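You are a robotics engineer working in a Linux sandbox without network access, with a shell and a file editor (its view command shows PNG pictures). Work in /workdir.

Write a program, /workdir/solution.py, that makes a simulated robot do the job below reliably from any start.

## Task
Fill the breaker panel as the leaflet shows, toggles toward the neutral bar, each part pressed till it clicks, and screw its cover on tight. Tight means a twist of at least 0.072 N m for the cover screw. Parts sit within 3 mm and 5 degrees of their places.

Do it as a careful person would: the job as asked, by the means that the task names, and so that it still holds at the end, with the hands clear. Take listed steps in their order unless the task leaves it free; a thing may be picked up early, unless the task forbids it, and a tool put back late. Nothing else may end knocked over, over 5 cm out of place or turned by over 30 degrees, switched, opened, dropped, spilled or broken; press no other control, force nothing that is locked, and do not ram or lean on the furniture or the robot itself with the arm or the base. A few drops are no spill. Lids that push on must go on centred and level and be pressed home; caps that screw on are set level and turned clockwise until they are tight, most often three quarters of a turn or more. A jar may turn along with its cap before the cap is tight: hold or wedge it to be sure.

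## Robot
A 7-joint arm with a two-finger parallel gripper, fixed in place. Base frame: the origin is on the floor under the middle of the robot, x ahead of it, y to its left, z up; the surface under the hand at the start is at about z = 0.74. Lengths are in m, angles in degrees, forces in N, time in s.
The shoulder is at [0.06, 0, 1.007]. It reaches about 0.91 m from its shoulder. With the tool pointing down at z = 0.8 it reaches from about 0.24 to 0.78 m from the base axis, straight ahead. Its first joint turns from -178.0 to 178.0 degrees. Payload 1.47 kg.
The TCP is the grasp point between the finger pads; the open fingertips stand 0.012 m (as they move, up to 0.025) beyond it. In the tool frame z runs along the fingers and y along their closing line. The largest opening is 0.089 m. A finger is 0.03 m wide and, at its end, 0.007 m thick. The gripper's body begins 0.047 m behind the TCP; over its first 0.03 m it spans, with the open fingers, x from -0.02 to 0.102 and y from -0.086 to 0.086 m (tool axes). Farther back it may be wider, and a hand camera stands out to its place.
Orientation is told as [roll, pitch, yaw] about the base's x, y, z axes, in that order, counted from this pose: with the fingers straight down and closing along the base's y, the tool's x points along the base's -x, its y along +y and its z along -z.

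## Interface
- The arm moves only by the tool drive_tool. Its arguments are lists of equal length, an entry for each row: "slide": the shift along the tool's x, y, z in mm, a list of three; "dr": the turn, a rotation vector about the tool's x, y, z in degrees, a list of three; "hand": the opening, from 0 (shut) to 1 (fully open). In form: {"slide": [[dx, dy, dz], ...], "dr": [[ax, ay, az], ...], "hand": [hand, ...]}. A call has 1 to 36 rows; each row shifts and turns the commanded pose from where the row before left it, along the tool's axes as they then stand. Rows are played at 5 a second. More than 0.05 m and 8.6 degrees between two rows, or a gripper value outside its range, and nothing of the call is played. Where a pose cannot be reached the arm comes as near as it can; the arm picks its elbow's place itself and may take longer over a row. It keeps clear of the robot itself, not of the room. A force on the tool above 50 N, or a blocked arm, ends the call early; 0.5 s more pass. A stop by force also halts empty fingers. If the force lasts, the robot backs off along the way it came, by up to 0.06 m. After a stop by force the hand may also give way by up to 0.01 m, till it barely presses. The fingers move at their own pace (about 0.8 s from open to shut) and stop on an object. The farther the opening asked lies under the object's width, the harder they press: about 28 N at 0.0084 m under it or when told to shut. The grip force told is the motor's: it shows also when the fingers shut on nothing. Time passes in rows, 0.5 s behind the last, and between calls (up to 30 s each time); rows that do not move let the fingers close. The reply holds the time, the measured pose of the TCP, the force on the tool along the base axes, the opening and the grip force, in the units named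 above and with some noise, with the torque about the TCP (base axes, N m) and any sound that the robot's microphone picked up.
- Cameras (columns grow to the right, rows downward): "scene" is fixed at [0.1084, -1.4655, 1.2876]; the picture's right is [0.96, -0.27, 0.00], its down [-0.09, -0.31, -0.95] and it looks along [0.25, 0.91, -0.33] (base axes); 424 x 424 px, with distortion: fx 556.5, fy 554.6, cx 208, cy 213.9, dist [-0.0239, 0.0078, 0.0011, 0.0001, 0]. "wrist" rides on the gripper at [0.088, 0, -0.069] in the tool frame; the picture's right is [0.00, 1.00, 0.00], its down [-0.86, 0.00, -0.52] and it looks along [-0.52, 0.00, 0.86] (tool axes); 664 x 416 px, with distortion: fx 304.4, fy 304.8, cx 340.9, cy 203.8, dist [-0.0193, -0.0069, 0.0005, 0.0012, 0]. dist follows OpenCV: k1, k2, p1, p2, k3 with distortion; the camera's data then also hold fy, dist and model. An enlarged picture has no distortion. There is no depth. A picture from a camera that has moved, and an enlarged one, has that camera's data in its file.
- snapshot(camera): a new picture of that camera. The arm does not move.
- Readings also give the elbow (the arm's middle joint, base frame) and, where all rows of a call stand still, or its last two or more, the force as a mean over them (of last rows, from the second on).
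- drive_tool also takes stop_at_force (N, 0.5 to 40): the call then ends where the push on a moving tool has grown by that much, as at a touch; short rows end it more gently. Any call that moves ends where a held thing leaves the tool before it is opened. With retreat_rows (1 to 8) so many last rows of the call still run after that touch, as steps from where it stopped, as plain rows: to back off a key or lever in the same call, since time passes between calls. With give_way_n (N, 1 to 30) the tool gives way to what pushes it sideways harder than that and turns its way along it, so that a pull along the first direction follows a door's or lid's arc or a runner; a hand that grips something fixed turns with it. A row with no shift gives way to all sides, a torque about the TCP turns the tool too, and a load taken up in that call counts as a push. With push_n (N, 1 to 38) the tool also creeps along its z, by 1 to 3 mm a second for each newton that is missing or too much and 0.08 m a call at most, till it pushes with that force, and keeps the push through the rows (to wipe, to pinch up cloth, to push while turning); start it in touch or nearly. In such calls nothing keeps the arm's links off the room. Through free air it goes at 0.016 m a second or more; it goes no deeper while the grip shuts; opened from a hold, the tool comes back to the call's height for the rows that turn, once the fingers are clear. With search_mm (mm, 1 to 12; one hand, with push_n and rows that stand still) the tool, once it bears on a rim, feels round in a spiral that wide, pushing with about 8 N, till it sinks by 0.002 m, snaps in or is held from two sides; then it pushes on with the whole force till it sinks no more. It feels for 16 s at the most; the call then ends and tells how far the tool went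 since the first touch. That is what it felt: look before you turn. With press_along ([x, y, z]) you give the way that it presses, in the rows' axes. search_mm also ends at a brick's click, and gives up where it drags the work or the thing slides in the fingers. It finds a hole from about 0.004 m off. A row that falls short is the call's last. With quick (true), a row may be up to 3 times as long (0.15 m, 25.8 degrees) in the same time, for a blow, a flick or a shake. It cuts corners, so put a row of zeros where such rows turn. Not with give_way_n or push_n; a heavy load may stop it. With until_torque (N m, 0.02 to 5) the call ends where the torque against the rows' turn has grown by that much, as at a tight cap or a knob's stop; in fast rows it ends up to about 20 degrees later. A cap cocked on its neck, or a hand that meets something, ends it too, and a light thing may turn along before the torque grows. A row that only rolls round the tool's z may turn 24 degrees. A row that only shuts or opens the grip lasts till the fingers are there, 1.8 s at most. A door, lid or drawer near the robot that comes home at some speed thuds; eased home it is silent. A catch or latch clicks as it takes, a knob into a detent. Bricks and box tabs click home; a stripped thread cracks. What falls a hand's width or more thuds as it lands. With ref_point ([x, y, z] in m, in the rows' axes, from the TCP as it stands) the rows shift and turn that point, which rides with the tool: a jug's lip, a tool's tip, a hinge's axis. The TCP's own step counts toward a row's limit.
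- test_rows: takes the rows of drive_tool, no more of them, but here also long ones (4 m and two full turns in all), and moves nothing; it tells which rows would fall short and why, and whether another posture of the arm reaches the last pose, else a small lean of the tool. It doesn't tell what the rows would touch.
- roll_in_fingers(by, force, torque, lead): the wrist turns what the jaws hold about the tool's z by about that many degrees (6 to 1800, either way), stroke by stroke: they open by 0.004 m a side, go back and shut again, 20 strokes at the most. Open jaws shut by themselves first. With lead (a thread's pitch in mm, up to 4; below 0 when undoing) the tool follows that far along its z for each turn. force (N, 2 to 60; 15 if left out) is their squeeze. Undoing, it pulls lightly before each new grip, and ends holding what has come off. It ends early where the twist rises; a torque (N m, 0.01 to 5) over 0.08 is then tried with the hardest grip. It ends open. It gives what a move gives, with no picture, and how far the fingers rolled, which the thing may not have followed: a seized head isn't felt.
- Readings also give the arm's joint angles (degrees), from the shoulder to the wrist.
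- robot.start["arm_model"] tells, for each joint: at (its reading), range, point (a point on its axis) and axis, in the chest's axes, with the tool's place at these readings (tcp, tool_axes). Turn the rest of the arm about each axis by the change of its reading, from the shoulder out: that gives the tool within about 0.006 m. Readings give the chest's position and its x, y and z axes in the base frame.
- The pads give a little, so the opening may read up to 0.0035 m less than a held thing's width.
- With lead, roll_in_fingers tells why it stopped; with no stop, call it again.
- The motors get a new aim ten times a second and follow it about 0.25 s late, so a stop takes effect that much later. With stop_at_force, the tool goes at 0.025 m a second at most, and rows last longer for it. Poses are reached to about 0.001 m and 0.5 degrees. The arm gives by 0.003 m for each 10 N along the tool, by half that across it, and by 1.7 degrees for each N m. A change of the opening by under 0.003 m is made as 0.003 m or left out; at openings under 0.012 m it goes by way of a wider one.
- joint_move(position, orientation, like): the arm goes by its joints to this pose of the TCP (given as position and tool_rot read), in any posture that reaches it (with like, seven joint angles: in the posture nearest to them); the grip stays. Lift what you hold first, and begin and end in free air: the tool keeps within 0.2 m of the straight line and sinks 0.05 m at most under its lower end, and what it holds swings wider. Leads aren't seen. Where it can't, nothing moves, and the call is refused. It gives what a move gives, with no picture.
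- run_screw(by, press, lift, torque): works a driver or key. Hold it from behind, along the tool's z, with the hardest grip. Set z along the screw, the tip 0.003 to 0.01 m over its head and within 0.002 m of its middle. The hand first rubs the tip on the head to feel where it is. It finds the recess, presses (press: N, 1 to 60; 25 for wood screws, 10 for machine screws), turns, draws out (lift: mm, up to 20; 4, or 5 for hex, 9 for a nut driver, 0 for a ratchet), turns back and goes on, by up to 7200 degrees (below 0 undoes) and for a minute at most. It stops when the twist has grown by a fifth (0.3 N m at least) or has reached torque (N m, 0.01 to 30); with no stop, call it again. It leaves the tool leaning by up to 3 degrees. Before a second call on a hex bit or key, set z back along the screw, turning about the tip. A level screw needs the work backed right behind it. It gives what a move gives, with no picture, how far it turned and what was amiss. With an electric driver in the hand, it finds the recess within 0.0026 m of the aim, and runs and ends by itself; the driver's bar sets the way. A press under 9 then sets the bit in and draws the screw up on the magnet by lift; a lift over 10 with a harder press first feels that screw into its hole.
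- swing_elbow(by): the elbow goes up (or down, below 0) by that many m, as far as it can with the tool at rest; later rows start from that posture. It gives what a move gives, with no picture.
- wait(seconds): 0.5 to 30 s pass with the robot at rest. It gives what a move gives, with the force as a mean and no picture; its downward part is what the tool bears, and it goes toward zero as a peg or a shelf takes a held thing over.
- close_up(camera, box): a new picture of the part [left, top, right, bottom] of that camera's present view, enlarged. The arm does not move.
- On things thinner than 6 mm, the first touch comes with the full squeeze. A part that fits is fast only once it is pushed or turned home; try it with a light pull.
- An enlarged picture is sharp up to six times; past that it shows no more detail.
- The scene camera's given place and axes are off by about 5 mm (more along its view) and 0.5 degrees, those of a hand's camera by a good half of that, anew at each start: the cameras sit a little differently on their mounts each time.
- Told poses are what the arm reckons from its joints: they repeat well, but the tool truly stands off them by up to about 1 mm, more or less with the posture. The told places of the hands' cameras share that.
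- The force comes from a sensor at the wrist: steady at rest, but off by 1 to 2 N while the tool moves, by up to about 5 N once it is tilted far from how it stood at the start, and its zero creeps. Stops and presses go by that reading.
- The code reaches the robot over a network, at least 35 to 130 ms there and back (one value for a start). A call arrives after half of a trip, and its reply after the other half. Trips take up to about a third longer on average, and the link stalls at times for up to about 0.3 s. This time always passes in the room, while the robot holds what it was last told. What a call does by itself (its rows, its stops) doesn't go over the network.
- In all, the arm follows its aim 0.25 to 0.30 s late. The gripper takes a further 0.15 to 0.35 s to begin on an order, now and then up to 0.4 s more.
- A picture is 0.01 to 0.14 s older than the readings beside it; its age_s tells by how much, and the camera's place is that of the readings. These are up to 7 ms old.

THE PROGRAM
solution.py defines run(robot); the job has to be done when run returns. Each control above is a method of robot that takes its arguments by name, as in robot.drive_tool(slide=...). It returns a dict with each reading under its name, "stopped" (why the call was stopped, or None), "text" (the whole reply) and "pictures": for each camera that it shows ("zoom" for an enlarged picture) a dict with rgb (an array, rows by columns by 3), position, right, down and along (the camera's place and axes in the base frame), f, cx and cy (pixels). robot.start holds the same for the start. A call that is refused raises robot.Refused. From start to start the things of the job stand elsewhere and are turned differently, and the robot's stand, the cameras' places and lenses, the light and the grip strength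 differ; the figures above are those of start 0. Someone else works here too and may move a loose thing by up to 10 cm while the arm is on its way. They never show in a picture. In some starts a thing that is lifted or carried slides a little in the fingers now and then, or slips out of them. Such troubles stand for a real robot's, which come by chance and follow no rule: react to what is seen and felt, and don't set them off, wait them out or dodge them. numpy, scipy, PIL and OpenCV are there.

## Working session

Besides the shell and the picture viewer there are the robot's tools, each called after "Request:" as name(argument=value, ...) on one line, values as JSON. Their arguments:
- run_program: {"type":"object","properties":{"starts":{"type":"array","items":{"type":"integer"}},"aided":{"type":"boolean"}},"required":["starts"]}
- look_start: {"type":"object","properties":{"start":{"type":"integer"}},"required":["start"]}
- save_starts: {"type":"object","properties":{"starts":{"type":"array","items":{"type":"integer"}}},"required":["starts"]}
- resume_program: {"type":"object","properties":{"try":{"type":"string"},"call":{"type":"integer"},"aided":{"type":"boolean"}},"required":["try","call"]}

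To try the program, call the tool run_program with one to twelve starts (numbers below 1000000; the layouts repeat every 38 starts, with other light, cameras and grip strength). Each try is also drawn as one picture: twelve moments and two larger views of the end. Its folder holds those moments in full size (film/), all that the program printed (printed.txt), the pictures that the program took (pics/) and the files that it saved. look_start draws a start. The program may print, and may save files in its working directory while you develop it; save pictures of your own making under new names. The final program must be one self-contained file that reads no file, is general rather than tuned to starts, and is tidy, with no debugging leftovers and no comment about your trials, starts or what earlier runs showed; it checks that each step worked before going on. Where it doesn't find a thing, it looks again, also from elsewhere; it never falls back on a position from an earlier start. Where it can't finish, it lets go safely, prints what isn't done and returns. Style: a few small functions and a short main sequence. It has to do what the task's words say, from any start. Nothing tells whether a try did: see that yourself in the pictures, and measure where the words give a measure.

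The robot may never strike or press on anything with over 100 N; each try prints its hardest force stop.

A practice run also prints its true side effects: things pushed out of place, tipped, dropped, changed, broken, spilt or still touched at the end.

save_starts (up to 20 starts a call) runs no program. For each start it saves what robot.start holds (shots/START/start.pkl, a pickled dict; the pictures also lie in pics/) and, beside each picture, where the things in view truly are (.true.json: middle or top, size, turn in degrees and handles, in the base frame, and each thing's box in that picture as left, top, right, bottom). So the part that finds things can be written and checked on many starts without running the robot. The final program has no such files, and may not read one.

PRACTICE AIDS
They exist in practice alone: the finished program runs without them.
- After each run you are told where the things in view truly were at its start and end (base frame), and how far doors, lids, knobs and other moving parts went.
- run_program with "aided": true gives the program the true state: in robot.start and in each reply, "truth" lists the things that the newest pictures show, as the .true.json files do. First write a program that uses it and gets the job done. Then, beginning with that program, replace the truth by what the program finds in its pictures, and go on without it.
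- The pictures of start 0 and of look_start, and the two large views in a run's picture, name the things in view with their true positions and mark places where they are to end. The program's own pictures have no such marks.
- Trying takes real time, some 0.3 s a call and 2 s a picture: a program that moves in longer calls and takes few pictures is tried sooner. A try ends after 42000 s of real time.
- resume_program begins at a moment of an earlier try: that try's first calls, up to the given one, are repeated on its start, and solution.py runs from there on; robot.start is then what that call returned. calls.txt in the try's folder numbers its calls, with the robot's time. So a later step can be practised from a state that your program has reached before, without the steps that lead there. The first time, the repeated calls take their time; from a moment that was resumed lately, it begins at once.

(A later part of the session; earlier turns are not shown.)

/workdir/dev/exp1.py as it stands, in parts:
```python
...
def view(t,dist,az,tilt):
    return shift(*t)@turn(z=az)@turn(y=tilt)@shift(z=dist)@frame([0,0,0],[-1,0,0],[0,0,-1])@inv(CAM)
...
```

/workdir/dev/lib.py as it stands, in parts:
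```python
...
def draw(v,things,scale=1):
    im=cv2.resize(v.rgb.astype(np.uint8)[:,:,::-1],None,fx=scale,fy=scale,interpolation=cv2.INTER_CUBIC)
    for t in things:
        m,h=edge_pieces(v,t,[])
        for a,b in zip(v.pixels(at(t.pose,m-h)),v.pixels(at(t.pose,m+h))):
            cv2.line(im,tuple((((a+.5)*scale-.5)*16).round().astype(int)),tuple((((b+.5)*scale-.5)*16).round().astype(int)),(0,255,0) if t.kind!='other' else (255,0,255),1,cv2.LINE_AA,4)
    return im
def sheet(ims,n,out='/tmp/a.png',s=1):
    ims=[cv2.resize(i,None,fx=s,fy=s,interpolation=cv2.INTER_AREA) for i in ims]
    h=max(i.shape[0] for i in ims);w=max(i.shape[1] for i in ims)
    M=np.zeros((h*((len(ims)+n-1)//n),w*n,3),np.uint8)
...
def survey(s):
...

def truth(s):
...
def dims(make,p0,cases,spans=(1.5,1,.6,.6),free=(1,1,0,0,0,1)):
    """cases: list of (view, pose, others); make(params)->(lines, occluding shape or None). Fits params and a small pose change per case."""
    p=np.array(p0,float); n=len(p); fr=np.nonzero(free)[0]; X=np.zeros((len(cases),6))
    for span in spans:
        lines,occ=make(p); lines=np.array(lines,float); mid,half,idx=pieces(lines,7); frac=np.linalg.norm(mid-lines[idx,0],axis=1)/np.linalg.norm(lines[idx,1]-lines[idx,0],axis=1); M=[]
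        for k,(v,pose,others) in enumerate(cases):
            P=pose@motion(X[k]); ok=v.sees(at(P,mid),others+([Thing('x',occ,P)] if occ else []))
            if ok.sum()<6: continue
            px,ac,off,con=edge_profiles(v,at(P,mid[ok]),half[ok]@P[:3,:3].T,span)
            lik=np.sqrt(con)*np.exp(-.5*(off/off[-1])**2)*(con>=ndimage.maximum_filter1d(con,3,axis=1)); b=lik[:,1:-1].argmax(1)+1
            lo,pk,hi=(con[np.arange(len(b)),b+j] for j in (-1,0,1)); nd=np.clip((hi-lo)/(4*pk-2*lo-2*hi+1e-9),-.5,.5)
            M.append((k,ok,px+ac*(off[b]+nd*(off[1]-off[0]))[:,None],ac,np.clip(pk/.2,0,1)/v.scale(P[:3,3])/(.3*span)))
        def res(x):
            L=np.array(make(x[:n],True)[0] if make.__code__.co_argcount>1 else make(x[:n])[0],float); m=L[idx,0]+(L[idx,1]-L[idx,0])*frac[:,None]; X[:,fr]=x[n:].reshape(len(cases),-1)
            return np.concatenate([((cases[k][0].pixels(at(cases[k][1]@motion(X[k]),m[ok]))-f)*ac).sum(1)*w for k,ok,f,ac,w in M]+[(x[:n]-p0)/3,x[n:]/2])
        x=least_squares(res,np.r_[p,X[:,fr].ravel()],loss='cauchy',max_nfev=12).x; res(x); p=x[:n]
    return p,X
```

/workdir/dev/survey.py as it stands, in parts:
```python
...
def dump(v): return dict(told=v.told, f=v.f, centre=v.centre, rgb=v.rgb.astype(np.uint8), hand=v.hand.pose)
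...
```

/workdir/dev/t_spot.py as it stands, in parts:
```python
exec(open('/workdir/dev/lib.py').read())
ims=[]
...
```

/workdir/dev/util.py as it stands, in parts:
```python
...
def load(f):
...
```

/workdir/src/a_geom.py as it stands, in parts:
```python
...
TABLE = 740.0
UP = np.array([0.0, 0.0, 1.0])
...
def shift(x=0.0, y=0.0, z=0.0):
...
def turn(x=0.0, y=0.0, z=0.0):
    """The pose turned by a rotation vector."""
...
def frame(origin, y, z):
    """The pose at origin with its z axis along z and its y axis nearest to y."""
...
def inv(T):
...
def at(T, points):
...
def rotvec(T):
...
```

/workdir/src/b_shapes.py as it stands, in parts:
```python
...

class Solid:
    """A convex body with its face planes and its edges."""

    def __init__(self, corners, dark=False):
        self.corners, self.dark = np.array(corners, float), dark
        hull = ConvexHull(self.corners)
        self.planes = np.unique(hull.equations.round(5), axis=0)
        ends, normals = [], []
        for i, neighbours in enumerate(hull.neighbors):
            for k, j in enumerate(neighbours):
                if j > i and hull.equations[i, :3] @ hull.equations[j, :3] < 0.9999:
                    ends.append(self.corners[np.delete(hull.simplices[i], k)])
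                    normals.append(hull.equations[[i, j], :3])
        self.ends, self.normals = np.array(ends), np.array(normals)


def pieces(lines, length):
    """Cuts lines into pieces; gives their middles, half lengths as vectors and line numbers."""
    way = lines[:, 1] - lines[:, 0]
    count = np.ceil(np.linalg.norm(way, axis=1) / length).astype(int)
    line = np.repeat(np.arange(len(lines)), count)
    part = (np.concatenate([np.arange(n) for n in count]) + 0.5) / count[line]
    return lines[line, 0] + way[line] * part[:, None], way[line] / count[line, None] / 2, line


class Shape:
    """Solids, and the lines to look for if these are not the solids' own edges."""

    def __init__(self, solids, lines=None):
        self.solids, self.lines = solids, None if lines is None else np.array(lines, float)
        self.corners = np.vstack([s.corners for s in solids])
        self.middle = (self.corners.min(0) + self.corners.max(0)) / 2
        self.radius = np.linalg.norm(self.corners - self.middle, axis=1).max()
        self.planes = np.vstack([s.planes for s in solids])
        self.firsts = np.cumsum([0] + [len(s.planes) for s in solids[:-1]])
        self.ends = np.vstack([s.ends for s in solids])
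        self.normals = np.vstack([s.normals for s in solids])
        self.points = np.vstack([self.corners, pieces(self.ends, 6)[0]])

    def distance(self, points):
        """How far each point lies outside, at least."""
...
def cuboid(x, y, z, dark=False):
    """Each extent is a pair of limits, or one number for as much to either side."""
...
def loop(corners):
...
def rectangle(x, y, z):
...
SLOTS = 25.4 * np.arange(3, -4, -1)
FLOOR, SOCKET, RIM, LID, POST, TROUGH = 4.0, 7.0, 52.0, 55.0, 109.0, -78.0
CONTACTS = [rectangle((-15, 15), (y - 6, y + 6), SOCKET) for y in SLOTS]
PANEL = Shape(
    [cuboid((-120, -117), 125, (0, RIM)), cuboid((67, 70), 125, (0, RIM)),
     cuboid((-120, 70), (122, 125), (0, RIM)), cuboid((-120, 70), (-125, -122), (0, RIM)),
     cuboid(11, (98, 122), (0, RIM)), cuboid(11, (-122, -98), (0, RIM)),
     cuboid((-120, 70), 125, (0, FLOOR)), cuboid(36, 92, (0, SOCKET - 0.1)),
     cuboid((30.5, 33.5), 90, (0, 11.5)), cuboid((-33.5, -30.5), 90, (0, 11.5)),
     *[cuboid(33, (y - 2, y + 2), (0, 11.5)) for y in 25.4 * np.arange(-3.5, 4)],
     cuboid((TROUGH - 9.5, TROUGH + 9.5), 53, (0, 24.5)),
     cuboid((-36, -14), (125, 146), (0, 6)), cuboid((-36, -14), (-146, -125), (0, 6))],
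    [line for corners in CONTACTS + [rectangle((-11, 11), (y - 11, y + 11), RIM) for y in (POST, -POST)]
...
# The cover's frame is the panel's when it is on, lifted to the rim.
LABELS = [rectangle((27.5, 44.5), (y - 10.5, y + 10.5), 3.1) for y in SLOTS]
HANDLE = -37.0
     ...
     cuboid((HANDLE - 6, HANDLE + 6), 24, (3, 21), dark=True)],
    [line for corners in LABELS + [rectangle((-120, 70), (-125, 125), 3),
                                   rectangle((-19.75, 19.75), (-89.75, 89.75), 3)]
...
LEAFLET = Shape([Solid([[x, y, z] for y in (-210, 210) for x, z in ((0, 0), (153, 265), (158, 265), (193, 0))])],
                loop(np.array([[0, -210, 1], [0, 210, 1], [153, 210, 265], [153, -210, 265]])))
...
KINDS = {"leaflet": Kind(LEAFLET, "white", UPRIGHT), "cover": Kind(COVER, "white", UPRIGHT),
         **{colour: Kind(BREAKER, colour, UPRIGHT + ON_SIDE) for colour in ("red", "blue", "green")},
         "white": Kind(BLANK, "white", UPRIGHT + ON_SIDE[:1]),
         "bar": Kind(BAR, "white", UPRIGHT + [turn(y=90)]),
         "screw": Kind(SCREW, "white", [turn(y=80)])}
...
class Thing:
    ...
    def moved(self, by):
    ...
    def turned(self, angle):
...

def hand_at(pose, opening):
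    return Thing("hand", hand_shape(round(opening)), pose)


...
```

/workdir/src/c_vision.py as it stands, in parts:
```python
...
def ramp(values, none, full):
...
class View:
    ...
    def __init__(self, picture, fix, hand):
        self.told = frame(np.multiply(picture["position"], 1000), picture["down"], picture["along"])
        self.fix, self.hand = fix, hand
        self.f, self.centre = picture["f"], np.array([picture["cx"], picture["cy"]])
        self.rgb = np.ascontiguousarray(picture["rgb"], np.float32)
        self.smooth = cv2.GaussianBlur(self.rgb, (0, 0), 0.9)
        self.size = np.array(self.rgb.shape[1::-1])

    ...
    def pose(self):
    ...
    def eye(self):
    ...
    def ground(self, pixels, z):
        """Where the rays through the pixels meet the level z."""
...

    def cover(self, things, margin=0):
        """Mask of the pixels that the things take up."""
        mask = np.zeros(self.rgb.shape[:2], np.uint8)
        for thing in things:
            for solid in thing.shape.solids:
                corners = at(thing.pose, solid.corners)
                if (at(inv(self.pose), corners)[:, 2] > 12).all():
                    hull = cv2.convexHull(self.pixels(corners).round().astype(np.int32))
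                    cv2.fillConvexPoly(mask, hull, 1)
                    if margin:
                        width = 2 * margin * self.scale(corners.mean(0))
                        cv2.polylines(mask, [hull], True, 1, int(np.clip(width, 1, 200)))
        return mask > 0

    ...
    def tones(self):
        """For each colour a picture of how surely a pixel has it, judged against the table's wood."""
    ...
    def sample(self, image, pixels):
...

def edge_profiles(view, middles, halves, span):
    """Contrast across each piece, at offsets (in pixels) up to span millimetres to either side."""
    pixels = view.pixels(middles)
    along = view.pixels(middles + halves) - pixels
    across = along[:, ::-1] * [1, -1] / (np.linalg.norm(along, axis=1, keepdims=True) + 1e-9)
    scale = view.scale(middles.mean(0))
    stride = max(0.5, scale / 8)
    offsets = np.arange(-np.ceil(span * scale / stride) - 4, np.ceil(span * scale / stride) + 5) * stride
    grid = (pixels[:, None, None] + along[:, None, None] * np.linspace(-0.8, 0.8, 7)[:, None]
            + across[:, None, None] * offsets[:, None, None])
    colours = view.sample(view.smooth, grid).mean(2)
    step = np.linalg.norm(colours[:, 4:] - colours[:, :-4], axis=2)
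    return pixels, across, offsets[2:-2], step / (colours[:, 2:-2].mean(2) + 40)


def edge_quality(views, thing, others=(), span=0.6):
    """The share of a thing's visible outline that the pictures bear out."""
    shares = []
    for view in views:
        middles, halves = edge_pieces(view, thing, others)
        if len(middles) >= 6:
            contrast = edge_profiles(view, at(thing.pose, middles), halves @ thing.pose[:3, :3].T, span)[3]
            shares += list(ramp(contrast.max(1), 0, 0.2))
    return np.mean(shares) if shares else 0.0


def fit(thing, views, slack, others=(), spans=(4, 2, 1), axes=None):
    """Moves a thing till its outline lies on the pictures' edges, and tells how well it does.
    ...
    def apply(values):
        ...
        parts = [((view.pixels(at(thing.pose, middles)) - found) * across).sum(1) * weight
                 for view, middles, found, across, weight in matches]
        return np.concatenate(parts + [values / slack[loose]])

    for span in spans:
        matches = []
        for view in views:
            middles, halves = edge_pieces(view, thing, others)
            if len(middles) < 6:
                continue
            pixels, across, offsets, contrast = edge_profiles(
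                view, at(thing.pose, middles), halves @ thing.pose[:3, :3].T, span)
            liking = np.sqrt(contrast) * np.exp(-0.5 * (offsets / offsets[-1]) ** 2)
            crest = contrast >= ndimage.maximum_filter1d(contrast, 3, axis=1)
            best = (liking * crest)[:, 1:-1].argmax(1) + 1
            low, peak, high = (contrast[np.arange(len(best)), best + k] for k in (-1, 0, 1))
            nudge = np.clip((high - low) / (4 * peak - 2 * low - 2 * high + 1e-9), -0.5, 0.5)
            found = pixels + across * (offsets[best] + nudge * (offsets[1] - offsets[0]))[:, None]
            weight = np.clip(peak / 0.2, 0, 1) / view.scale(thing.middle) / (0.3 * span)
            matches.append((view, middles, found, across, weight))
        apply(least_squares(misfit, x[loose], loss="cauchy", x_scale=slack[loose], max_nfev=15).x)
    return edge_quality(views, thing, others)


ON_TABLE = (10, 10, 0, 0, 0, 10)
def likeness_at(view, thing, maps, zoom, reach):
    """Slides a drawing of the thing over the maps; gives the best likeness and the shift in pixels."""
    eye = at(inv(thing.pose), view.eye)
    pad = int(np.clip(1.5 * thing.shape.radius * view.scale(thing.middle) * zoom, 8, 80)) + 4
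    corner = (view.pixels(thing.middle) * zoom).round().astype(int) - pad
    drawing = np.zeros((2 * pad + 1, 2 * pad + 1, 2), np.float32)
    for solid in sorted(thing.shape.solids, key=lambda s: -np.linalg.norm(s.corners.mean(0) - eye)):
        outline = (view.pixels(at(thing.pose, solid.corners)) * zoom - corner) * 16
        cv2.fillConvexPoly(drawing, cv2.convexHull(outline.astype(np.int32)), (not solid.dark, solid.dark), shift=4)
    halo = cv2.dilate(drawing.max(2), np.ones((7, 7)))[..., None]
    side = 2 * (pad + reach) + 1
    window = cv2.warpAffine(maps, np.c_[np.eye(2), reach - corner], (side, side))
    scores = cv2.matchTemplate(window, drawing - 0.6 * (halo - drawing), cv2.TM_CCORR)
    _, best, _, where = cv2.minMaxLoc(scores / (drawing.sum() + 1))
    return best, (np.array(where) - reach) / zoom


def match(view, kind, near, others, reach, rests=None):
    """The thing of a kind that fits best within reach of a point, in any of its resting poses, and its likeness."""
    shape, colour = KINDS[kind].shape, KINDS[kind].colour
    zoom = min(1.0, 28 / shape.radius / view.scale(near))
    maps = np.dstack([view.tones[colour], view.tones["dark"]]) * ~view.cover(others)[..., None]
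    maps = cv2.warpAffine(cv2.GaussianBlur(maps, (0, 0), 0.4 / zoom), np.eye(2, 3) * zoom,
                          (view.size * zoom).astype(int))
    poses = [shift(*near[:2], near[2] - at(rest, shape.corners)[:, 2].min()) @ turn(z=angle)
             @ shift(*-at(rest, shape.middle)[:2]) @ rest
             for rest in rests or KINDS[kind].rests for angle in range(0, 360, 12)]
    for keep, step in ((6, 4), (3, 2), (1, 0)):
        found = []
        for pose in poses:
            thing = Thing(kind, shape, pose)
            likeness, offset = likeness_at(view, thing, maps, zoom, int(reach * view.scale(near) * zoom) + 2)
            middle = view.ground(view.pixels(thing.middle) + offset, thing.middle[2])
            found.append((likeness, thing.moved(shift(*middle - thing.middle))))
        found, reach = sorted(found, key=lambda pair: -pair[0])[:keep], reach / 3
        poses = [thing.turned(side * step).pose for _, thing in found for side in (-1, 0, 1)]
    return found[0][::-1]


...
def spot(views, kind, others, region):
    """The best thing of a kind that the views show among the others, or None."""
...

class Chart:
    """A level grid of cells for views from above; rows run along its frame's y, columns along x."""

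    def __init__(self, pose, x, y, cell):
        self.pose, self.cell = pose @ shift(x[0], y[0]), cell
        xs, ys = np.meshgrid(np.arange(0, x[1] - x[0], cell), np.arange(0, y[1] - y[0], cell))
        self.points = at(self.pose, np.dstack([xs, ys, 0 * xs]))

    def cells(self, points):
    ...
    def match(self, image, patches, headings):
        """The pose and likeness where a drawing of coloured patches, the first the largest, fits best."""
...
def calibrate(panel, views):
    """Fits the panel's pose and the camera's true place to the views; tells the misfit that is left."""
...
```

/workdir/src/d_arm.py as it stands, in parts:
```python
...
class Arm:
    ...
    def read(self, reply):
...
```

View /tmp/a.png

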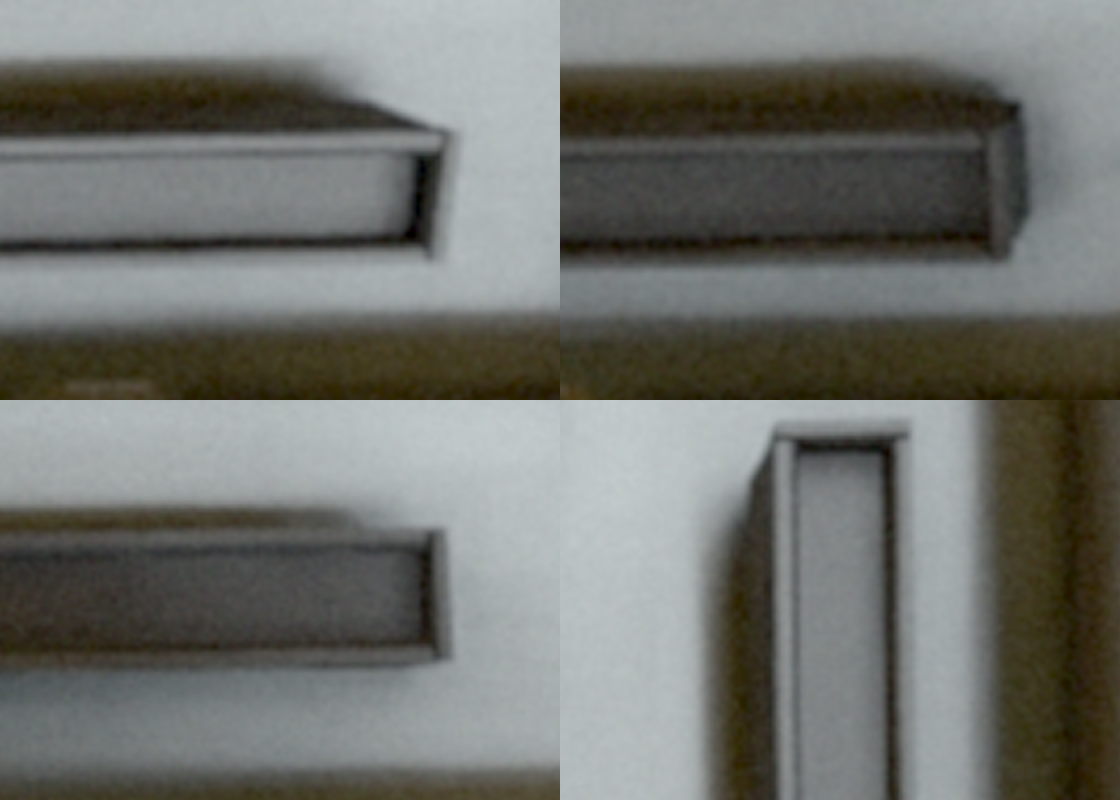

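```bash
cd /workdir; python3 - <<'EOF'
p='/workdir/src/c_vision.py'; s=open(p).read()
a=s.index('def edge_profiles('); b=s.index('def edge_quality(')
s=s[:a]+'''def edges_near(view, middles, halves, span):
    """The edge within span of each piece: its pixel, the direction across it, and its strength up to 1."""
    pixels = view.pixels(middles)
    along = view.pixels(middles + halves) - pixels
    across = along[:, ::-1] * [1, -1] / (np.linalg.norm(along, axis=1, keepdims=True) + 1e-9)
    scale = view.scale(middles.mean(0))
    stride = max(0.5, scale / 8)
    count = int(np.ceil(span * scale / stride))
    offsets = np.arange(-count - 3, count + 4) * stride
    grid = (pixels[:, None, None] + along[:, None, None] * np.linspace(-0.8, 0.8, 7)[:, None]
            + across[:, None, None] * offsets[:, None, None])
    colours = view.sample(view.smooth, grid).mean(2)
    step = np.linalg.norm(colours[:, 4:] - colours[:, :-4], axis=2)
    low, peak, high = step[:, :-2], step[:, 1:-1], step[:, 2:]
    contrast = (peak >= np.maximum(low, high)) * peak / (colours[:, 3:-3].mean(2) + 40)
    places = offsets[3:-3] + stride * np.clip((high - low) / (4 * peak - 2 * low - 2 * high + 1e-9), -0.5, 0.5)
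    best = np.arange(len(pixels)), (np.sqrt(contrast) * np.exp(-0.5 * (places / offsets[-2]) ** 2)).argmax(1)
    return pixels + across * places[best][:, None], across, ramp(contrast[best], 0, 0.2)


'''+s[b:]
s=s.replace('''            contrast = edge_profiles(view, at(thing.pose, middles), halves @ thing.pose[:3, :3].T, span)[3]
            shares += list(ramp(contrast.max(1), 0, 0.2))
''','''            shares += list(edges_near(view, at(thing.pose, middles), halves @ thing.pose[:3, :3].T, span)[2])
''').replace("others=(), span=0.6)","others=(), span=0.8)")
a=s.index('            if len(middles) < 6:\n                continue'); b=s.index('        apply(least_squares(misfit, x[loose]')
s=s[:a]+'''            if len(middles) >= 6:
                found, across, strength = edges_near(view, at(thing.pose, middles), halves @ thing.pose[:3, :3].T, span)
                matches.append((view, middles, found, across, strength / view.scale(thing.middle) / (0.3 * span)))
'''+s[b:]
open(p,'w').write(s)
p='/workdir/dev/lib.py'; s=open(p).read()
a=s.index("            px,ac,off,con="); b=s.index("        def res(x):")
s=s[:a]+"            f,ac,w=edges_near(v,at(P,mid[ok]),half[ok]@P[:3,:3].T,span); M.append((k,ok,f,ac,w/v.scale(P[:3,3])/(.3*span)))\n"+s[b:]
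open(p,'w').write(s)
EOF
cat > /tmp/t.py <<'EOF'
exec(open('/workdir/dev/lib.py').read())
np.set_printoptions(suppress=True,linewidth=200)
R=[]
for s in (8,9,12,15,16):
    p,cal,sv=survey(s); cases=[]; r=[]
    for v in cal:
        t=Thing('p',PANEL,p.pose); fit(t,[v],(5,5,8,1,1,2),spans=(3,2,1,.6)); cases.append((v,t.pose,[Thing('w',Shape(PANEL.solids[:6]),t.pose)])); D=inv(p.pose)@t.pose
        r.append(np.r_[at(D,[0,0,7])-[0,0,7],rotvec(D)])
    R.append(r)
    print(s,round(calibrate(p,cal),2),p.pose[:3,3].round(1),cal[0].fix[:3,3].round(1))
    print(' panel',dims(lambda x:([l for y in range(-3,4) for l in loop(rectangle((-x[0],x[0]),(y*25.4-x[1],y*25.4+x[1]),7))]+[l for y in (x[2],-x[2]) for l in loop(rectangle((-x[3],x[3]),(y-x[4],y+x[4]),x[5]))],PANEL),[15,6,109,11,11,52],[(v,P,[]) for v,P,o in cases],free=[1]*6)[0].round(2))
    c=spot(sv,'cover',[p],lambda x:True)
    print(' cover',dims(lambda x:(loop(rectangle(x[:2],(-x[2],x[2]),3))+loop(rectangle(x[3:5],(-x[5],x[5]),3))+[l for y in range(-3,4) for l in loop(rectangle(x[6:8],(y*x[8]-x[9],y*x[8]+x[9]),3))],None),[-120,70,125,-19.75,19.75,89.75,27.5,44.5,25.4,10.5],[(v,c.pose,[p]) for v in sv[:2]])[0].round(2))
print(np.mean(R,0).round(2))
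EOF
python3 /tmp/t.py
```

```text
8 0.35 [535.3 -29.7 739. ] [0.2 0.4 7.2]
 panel [ 15.3    6.3  108.98  11.14  11.05  52.27]
 cover [-119.47   69.86  124.57  -19.71   19.8    89.31   27.67   43.7    25.35   10.48]
9 0.18 [535.6 -29.8 739.2] [-1.9  0.3  0.2]
 panel [ 15.17   6.17 109.01  11.02  11.    52.39]
 cover [-119.46   69.82  124.62  -19.73   20.16   89.6    27.4    43.86   25.36   10.6 ]
12 0.28 [506.3 463.2 738.8] [1.5 0.6 2.7]
 panel [ 15.11   6.12 108.97  10.99  10.95  52.46]
 cover [-119.54   69.84  124.59  -19.83   19.94   89.51   27.43   43.93   25.37   10.66]
15 0.28 [535.  -29.7 739.1] [-1.6 -0.1  3. ]
 panel [ 15.31   6.32 108.96  11.15  11.07  52.32]
 cover [-119.64   69.95  124.69  -19.69   19.8    89.49   27.73   43.71   25.34   10.47]
16 0.36 [434.7 392.4 738.9] [-0.9  1.5 -0.1]
 panel [ 15.32   6.34 108.91  11.15  11.06  52.4 ]
 cover [-119.56   69.91  124.7   -19.67   20.05   89.45   27.53   43.64   25.38   10.47]
[[-0.07  0.37  1.2   0.76 -0.12 -0.05]
 [ 0.04  0.55  1.2   0.54 -0.11  0.02]
 [-0.02 -0.46  1.17 -0.6  -0.1   0.01]
 [ 0.05 -0.02  0.31 -0.01 -0.09  0.03]
 [-0.    0.31  1.03  0.65 -0.12  0.  ]
 [ 0.05 -0.51  1.67 -0.95 -0.13 -0.05]]
```

```bash
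cd /workdir; python3 - <<'EOF'
p='/workdir/src/c_vision.py'; s=open(p).read()
s=s.replace("        self.size = np.array","        self.light = cv2.GaussianBlur((self.rgb / 255) ** 2, (0, 0), 0.9)\n        self.size = np.array")
s=s.replace("colours = view.sample(view.smooth, grid).mean(2)","colours = view.sample(view.light, grid).mean(2)")
s=s.replace("peak / (colours[:, 3:-3].mean(2) + 40)","peak / (colours[:, 3:-3].mean(2) + 0.02)").replace("ramp(contrast[best], 0, 0.2)","ramp(contrast[best], 0, 0.45)")
open(p,'w').write(s)
EOF
sed -i 's/= 4.0, 7.0, 52.0/= 4.0, 6.5, 52.0/' src/b_shapes.py; sed -i 's/y\*25.4+x\[1\]),7)/y*25.4+x[1]),6.5)/' /tmp/t.py; python3 /tmp/t.py
```

```text
8 0.22 [535.2 -29.5 739.6] [0.3 0.5 6.5]
 panel [ 15.08   6.03 108.95  10.97  10.9   51.9 ]
 cover [-119.56   69.88  124.68  -19.85   19.96   89.61   27.55   43.98   25.38   10.73]
9 0.14 [535.6 -29.7 739.7] [-1.8  0.3 -0.2]
 panel [ 15.03   6.01 109.01  10.94  10.94  51.92]
 cover [-119.45   69.91  124.68  -19.72   20.24   89.68   27.44   44.03   25.37   10.71]
12 0.27 [506.3 463.3 739.2] [1.5 0.5 2.5]
 panel [ 15.03   6.   108.95  10.96  10.91  52.05]
 cover [-119.56   69.86  124.62  -19.84   19.96   89.56   27.41   44.     25.37   10.74]
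15 0.16 [534.9 -29.7 739.4] [-1.6  0.3  2.7]
 panel [ 15.07   6.03 109.02  10.97  10.94  51.86]
 cover [-119.63   69.89  124.68  -19.83   19.93   89.67   27.6    43.96   25.36   10.71]
16 0.15 [434.6 392.5 739.4] [-1.   1.4 -0.6]
 panel [ 15.09   6.05 108.93  10.97  10.9   52.04]
 cover [-119.58   69.91  124.77  -19.79   20.18   89.67   27.43   43.87   25.39   10.67]
[[-0.08  0.06  0.21  0.15 -0.03 -0.05]
 [ 0.07  0.19  0.42  0.15 -0.14  0.02]
 [ 0.04 -0.01 -0.12  0.05 -0.1   0.01]
 [ 0.   -0.01  0.2  -0.04 -0.13  0.01]
 [ 0.03  0.13  0.29  0.2  -0.16  0.02]
 [ 0.07 -0.12  0.26 -0.23 -0.17 -0.03]]
```

```bash
cd /workdir; python3 - <<'EOF'
p='/workdir/src/b_shapes.py'; s=open(p).read()
s=s.replace("rectangle((27.5, 44.5), (y - 10.5, y + 10.5), 3.1)","rectangle((27.5, 44), (y - 10.7, y + 10.7), 3.1)").replace("19.75","20").replace("89.75","89.7")
s=s.replace("rectangle((-120, 70), (-125, 125), 3)","rectangle((-119.7, 70), (-124.8, 124.8), 3)")
s=s.replace("cuboid((-120, 70), 125, (0, FLOOR)), cuboid(36, 92, (0, SOCKET - 0.1)),","cuboid((-120, 70), 125, (0, FLOOR)), cuboid(34, 90, (0, SOCKET - 0.1)),")
s=s.replace("53, (0, 24.5))","53.5, (0, 22.5))").replace("(125, 146), (0, 6)","(125, 146), (0, 12)").replace("(-146, -125), (0, 6)","(-146, -125), (0, 12)")
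open(p,'w').write(s)
p='/workdir/src/c_vision.py'; s=open(p).read()
s=s.replace('''    scores = cv2.matchTemplate(window, drawing - 0.6 * (halo - drawing), cv2.TM_CCORR)''','''    scores = (cv2.matchTemplate(window, drawing, cv2.TM_CCORR)
              - cv2.matchTemplate(np.maximum(window, 0), halo - drawing, cv2.TM_CCORR) * 0.6)''')
a=s.index('def match(view'); b=s.index('class Chart:')
s=s[:a]+'''def match(view, guess, mask, reach, headings):
    """Turns a guess by each of the headings and slides it; gives the thing that fits best, and its likeness."""
    zoom = min(1.0, 28 / guess.shape.radius / view.scale(guess.middle))
    maps = (1.4 * np.dstack([view.tones[KINDS[guess.kind].colour], view.tones["dark"]]) - 0.4) * mask[..., None]
    maps = cv2.warpAffine(cv2.GaussianBlur(maps, (0, 0), 0.4 / zoom), np.eye(2, 3) * zoom,
                          (view.size * zoom).astype(int))
    guesses = [guess.turned(angle) for angle in headings]
    for keep, step in ((4, 4), (2, 2), (1, 0)):
        found = []
        for thing in guesses:
            likeness, offset = likeness_at(view, thing, maps, zoom, int(reach * view.scale(guess.middle) * zoom) + 2)
            middle = view.ground(view.pixels(thing.middle) + offset, thing.middle[2])
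            found.append((thing.moved(shift(*middle - thing.middle)), likeness))
        found, reach = sorted(found, key=lambda pair: -pair[1])[:keep], reach / 3
        guesses = [thing.turned(side * step) for thing, _ in found for side in (-1, 0, 1)]
    return found[0]


def blobs(view, mask, least):
    """Patches of the mask of at least so many square millimetres: their areas and places on the table."""
    _, _, stats, middles = cv2.connectedComponentsWithStats(mask.astype(np.uint8))
    for area, middle in zip(stats[1:, cv2.CC_STAT_AREA], middles[1:]):
        place = view.ground(middle, TABLE + 12)
        if area >= least * view.scale(place) ** 2:
            yield area / view.scale(place) ** 2, place - 12 * UP


def spot(views, kind, others, table, near=None):
    """The best thing of a kind that the views show on the table among the others, or None."""
    shape, colour, rests = KINDS[kind]
    masks = [view.free & view.cover([table]) & ~view.cover(others, 2) for view in views]
    seeds = [(area, place, view, mask) for view, mask in zip(views, masks)
             for area, place in blobs(view, (view.tones[colour] > 0.5) & mask, shape.radius ** 2 / 10)]
    seeds.sort(key=lambda seed: -seed[0] if near is None else np.linalg.norm(seed[1] - near) - seed[0] / 30)
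    best, most = None, 0.0
    for _, place, view, mask in seeds[:6]:
        for rest in rests:
            thing, likeness = match(view, resting(kind, rest, place), mask, 0.7 * shape.radius, range(0, 360, 12))
            if likeness > 0.2:
                quality = fit(thing, views, ON_TABLE, others, spans=(5, 3, 1.5))
                if quality > 0.7 and likeness + 2 * quality > most:
                    best, most = thing, likeness + 2 * quality
                    thing.note = (round(likeness, 2), round(float(quality), 2))
        if most > 2.4:
            break
    return best


def leaflet_in(view, panel):
    """The leaflet that stands behind the panel."""
    guess = Thing("leaflet", LEAFLET, panel.pose @ shift(180, 20))
    leaflet, _ = match(view, guess, view.free & ~view.cover([panel]), 90, range(-12, 13, 4))
    return leaflet if fit(leaflet, [view], ON_TABLE, [panel], spans=(12, 6, 3, 1.5)) > 0.6 else None


def table_in(views, panel):
    """The part of the table top that was seen, as the room over it."""
    chart = Chart(panel.pose, (-450, 400), (-750, 750), 4.0)
    wood = chart.draw(views, lambda view: view.tones["wood"])[0] > 0.5
    patches, _ = ndimage.label(ndimage.binary_opening(wood, np.ones((9, 9))))
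    corners = chart.points[patches == np.bincount(patches[patches > 0]).argmax()]
    corners = corners[ConvexHull(corners[:, :2]).vertices]
    return Thing("table", Shape([Solid(np.vstack([corners, corners + 30 * UP]))]), np.eye(4))


def clutter_in(views, known, table):
    """Whatever else lies on the table, as rows of blocks that are about as high as they are wide."""
    def busy(view):
        grey = np.log(view.smooth[..., 1:] + 12)
        slope = np.hypot(cv2.Sobel(grey, -1, 1, 0), cv2.Sobel(grey, -1, 0, 1)).max(2) / 8 * view.scale(table.middle)
        return (slope > 0.05) & ~view.cover(known, 9)

    chart = Chart(shift(z=8) @ known[0].pose, (-450, 400), (-750, 750), 1.5)
    mask = chart.draw(views, busy)[0] > 0.5
    mask[mask] = table.shape.distance(chart.points[mask] + 10 * UP) < -10
    patches, count = ndimage.label(ndimage.binary_closing(mask, np.ones((7, 7))))
    for number in range(1, count + 1):
        points = chart.points[patches == number]
        along = np.linalg.svd(points - points.mean(0), full_matrices=False)[2][0]
        pose = frame([*points.mean(0)[:2], TABLE], along, UP)
        x, y, _ = at(inv(pose), points).T
        if np.ptp(y) > 40:
            slices = [np.abs(y - middle) < 11 for middle in np.arange(y.min() + 10, y.max() + 10, 20)]
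            yield Thing("clutter", Shape([cuboid((x[s].min() - 1, x[s].max() + 1), (y[s].min() - 1, y[s].max() + 1),
                                                 (0, np.clip(np.ptp(x[s]), 18, 32))) for s in slices]), pose)


def specks(chart, views, others):
    """How much each cell of a chart stands out from the lines and areas around it."""
    total, count = np.zeros(chart.points.shape[:2]), np.zeros(chart.points.shape[:2])
    lines = [np.ones(size, np.uint8) for size in ((1, int(10 / chart.cell) * 2 + 1), (int(10 / chart.cell) * 2 + 1, 1))]
    for view in views:
        pixels = view.pixels(chart.points)
        image = view.sample(np.log(view.smooth[..., 2] + 30), pixels)
        opened = np.maximum(*[cv2.morphologyEx(image, cv2.MORPH_OPEN, line) for line in lines])
        closed = np.minimum(*[cv2.morphologyEx(image, cv2.MORPH_CLOSE, line) for line in lines])
        seen = view.sample(view.free & ~view.cover(others, 2, chart.points[..., 2].max()), pixels) > 0.99
        total, count = total + seen * (closed - opened), count + seen
    return total / np.maximum(count, 1)


'''+s[b:]
s=s.replace('''    def cover(self, things, margin=0):
        """Mask of the pixels that the things take up."""''','''    def cover(self, things, margin=0, above=0):
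        """Mask of the pixels that the things take up, without their parts that end under a level."""''')
s=s.replace('''                if (at(inv(self.pose), corners)[:, 2] > 12).all():
                    hull = cv2.convexHull(self.pixels(corners).round().astype(np.int32))''','''                points = at(thing.pose, solid.points)
                points = points[at(inv(self.pose), points)[:, 2] > 12]
                if len(points) and corners[:, 2].max() > above:
                    hull = cv2.convexHull(self.pixels(points).round().astype(np.int32))''')
s=s.replace("                corners = at(thing.pose, solid.corners)\n","").replace("corners[:, 2].max() > above","points[:, 2].max() > above").replace("self.scale(corners.mean(0))","self.scale(points.mean(0))")
open(p,'w').write(s)
p='/workdir/src/b_shapes.py'; s=open(p).read()
a=s.index("def pieces("); b=s.index("class Shape:")
pc=s[a:b]; s=s[:a]+s[b:]; s=s.replace("class Solid:",pc+"class Solid:")
s=s.replace("        self.ends, self.normals = np.array(ends), np.array(normals)\n","        self.ends, self.normals = np.array(ends), np.array(normals)\n        self.points = np.vstack([self.corners, pieces(self.ends, 6)[0]])\n")
s=s.replace("        self.points = np.vstack([self.corners, pieces(self.ends, 6)[0]])\n\n    def distance","        self.points = np.vstack([s.points for s in solids])\n\n    def distance")
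s=s.replace('''def hand_at(''','''def resting(kind, rest, place):
    """A thing that lies turned by rest, its middle over the place."""
    shape = KINDS[kind].shape
    lowest = np.r_[at(rest, shape.middle)[:2], at(rest, shape.corners)[:, 2].min()]
    return Thing(kind, shape, shift(*place - lowest) @ rest)


def hand_at(''')
open(p,'w').write(s)
EOF
cat > dev/t_spot.py <<'EOF'
exec(open('/workdir/dev/lib.py').read())
ims=[]; out=pickle.load(open('dev/scenes.pkl','rb')) if os.path.exists('dev/scenes.pkl') else {}
for s in map(int,sys.argv[1:]):
    p,cal,sv=survey(s); th=[p]; t=time.time()
    lf=leaflet_in(survey.leaflet or sv[2],p)
    if lf is None: print('no leaflet'); lf=Thing('leaflet',LEAFLET,p.pose@shift(215,20))
    th.append(lf); table=table_in(sv,p)
    for k in ['cover','red','red','red','blue','blue','green','white','bar']:
        x=spot(sv,k,th,table)
        if x is None: print(s,k,'MISSING'); continue
        th.append(x)
    cl=list(clutter_in(sv,th,table))
    err=[min(np.linalg.norm(x.middle[:2]-np.multiply(t['centre'],1000)[:2]) for x in th[1:]) for t in truth(s) if 'screw' not in t['name']]
    print(s,round(time.time()-t,1),at(inv(p.pose),lf.pose[:3,3]).round(),' '.join(f'{x.kind[0]}{x.note[0]:.2f}/{x.note[1]:.2f}'+'^'*int(x.pose[2,2]>.9) for x in th[2:]),len(cl),np.round(err).astype(int).tolist())
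    out[s]=[(x.kind,x.pose,[o.corners for o in x.shape.solids] if x.kind in('clutter','table') else None) for x in th+cl+[table]]
    c=Chart(p.pose@turn(z=-90)@shift(z=8),(-620,700),(-320,290),1.5)
    im=c.draw(sv,lambda v:v.rgb)[0][:,:,::-1].astype(np.uint8).copy()
    for x in th[1:]+cl+[table]:
        for o in x.shape.solids: cv2.polylines(im,[cv2.convexHull(c.cells(at(x.pose,o.corners)).round().astype(np.int32))],True,(0,255,0),1)
    sp=specks(c,sv,th+cl); sp=cv2.GaussianBlur(sp,(0,0),2); sp*= (table.shape.distance(c.points.reshape(-1,3)+10*UP)<-5).reshape(sp.shape)
    pk=np.argwhere((sp==ndimage.maximum_filter(sp,11))&(sp>.05)); pk=sorted(pk,key=lambda k:-sp[tuple(k)])[:5]
    for k in pk: cv2.circle(im,tuple(k[::-1]),12,(255,0,255),1)
    T=[np.multiply(t['centre'],1000) for t in truth(s) if 'cover screw' in t['name']]
    print('    specks',[f"{sp[tuple(k)]:.2f}"+'*'*int(any(np.linalg.norm(c.points[tuple(k)]-t)<12 for t in T)) for k in pk])
    ims.append(im[::-1])
pickle.dump(out,open('dev/scenes.pkl','wb'))
sheet(ims,3,s=.72)
EOF
python3 dev/t_spot.py 4 8 9 11 12 13 14 15 16 17 18 19
```

```text
4 cover MISSING
4 red MISSING
4 red MISSING
4 bar MISSING
4 11.6 [201.  77.   0.] r0.81/0.88 b0.81/0.83 b0.82/0.81 g0.31/0.83 w0.85/0.84 5 [506, 1, 125, 0, 1, 1, 1, 231, 229, 3]
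    specks ['0.41', '0.31*', '0.24', '0.23', '0.23']
8 cover MISSING
8 red MISSING
8 blue MISSING
8 blue MISSING
8 bar MISSING
8 16.8 [206. -19.   0.] r0.74/0.86 r0.76/0.81 g0.83/0.90 w0.77/0.78 6 [447, 163, 1, 0, 1, 1, 106, 208, 329]
    specks ['0.32*', '0.30', '0.23', '0.16', '0.14']
9 14.8 [214. -55.   0.] c0.71/1.00^ r0.81/0.94 r0.81/0.87 r0.84/0.78 b0.86/0.93 b0.82/0.88 g0.87/0.91 w0.74/0.82^ b0.71/0.73 7 [1, 1, 1, 0, 1, 1, 1, 1, 1]
    specks ['0.75', '0.72', '0.72', '0.59', '0.45']
11 bar MISSING
11 16.9 [ 212. -100.    0.] c0.76/0.99^ r0.83/0.90 r0.79/0.89 r0.73/0.81 b0.80/0.84 b0.74/0.85 g0.76/0.81 w0.90/0.84 9 [0, 1, 1, 1, 0, 1, 1, 2, 228]
    specks ['1.05', '1.02', '0.97', '0.79', '0.44*']
12 cover MISSING
12 16.9 [185.  37.   0.] r0.83/0.83 r0.85/0.90 r0.77/0.86 b0.78/0.83 b0.73/0.92 g0.79/0.92 w0.85/0.87 b0.40/0.76 6 [266, 1, 1, 1, 1, 1, 1, 2, 2]
    specks ['0.33', '0.31', '0.28*', '0.24', '0.20']
13 14.4 [171. -25.   0.] c0.73/1.00^ r0.69/0.88 r0.67/0.85 r0.77/0.80 b0.77/0.84 b0.85/0.87 g0.82/0.91 w0.82/0.87 b0.55/0.82 12 [1, 1, 1, 0, 1, 1, 1, 2, 2]
    specks ['1.20', '1.20', '1.13', '0.87', '0.44']
14 12.9 [136.   5.   0.] c0.60/0.95^ r0.75/0.90 r0.80/0.86 r0.76/0.94 b0.75/0.85 b0.80/0.85 g0.56/0.79^ w0.82/0.86 b0.75/0.91 11 [1, 1, 0, 1, 1, 1, 0, 2, 2, 3]
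    specks ['1.06', '0.97', '0.95', '0.77*', '0.72']
15 bar MISSING
15 15.9 [210. -19.   0.] c0.78/0.99^ r0.79/0.88 r0.83/0.84 r0.76/0.76 b0.82/0.84 b0.62/0.74^ g0.75/0.86 w0.72/0.82 8 [1, 1, 1, 1, 0, 0, 1, 1, 136, 3]
    specks ['0.90', '0.85', '0.82', '0.72', '0.36']
16 bar MISSING
16 17.4 [181. 102.   0.] c0.71/1.00^ r0.80/0.83 r0.71/0.83 r0.77/0.73 b0.81/0.91 b0.67/0.74 g0.75/0.85 w0.86/0.72 7 [1, 1, 1, 0, 0, 0, 1, 1, 198, 2]
    specks ['0.77', '0.77', '0.73', '0.61', '0.35']
17 cover MISSING
17 red MISSING
17 bar MISSING
17 20.5 [210.  60.   0.] r0.80/0.79 r0.74/0.80 b0.75/0.85 b0.45/0.82 g0.76/0.83 w0.81/0.83 4 [428, 1, 107, 1, 1, 1, 1, 2, 175]
    specks ['0.31*', '0.23*', '0.23', '0.23', '0.21']
18 cover MISSING
18 bar MISSING
18 12.5 [201.  -5.   0.] r0.69/0.85 r0.83/0.81 r0.33/0.83 b0.83/0.89 b0.65/0.74 g0.86/0.90 w0.88/0.88 7 [293, 1, 0, 0, 1, 0, 1, 1, 265, 3]
    specks ['0.34*', '0.22', '0.18', '0.15', '0.11']
19 bar MISSING
19 12.8 [214. -80.   0.] c0.66/1.00^ r0.81/0.82 r0.88/0.90 r0.78/0.92 b0.84/0.82 b0.84/0.85 g0.81/0.82 w0.79/0.84 6 [1, 0, 1, 1, 1, 1, 0, 0, 205]
    specks ['0.95', '0.87', '0.86', '0.74', '0.38']
```

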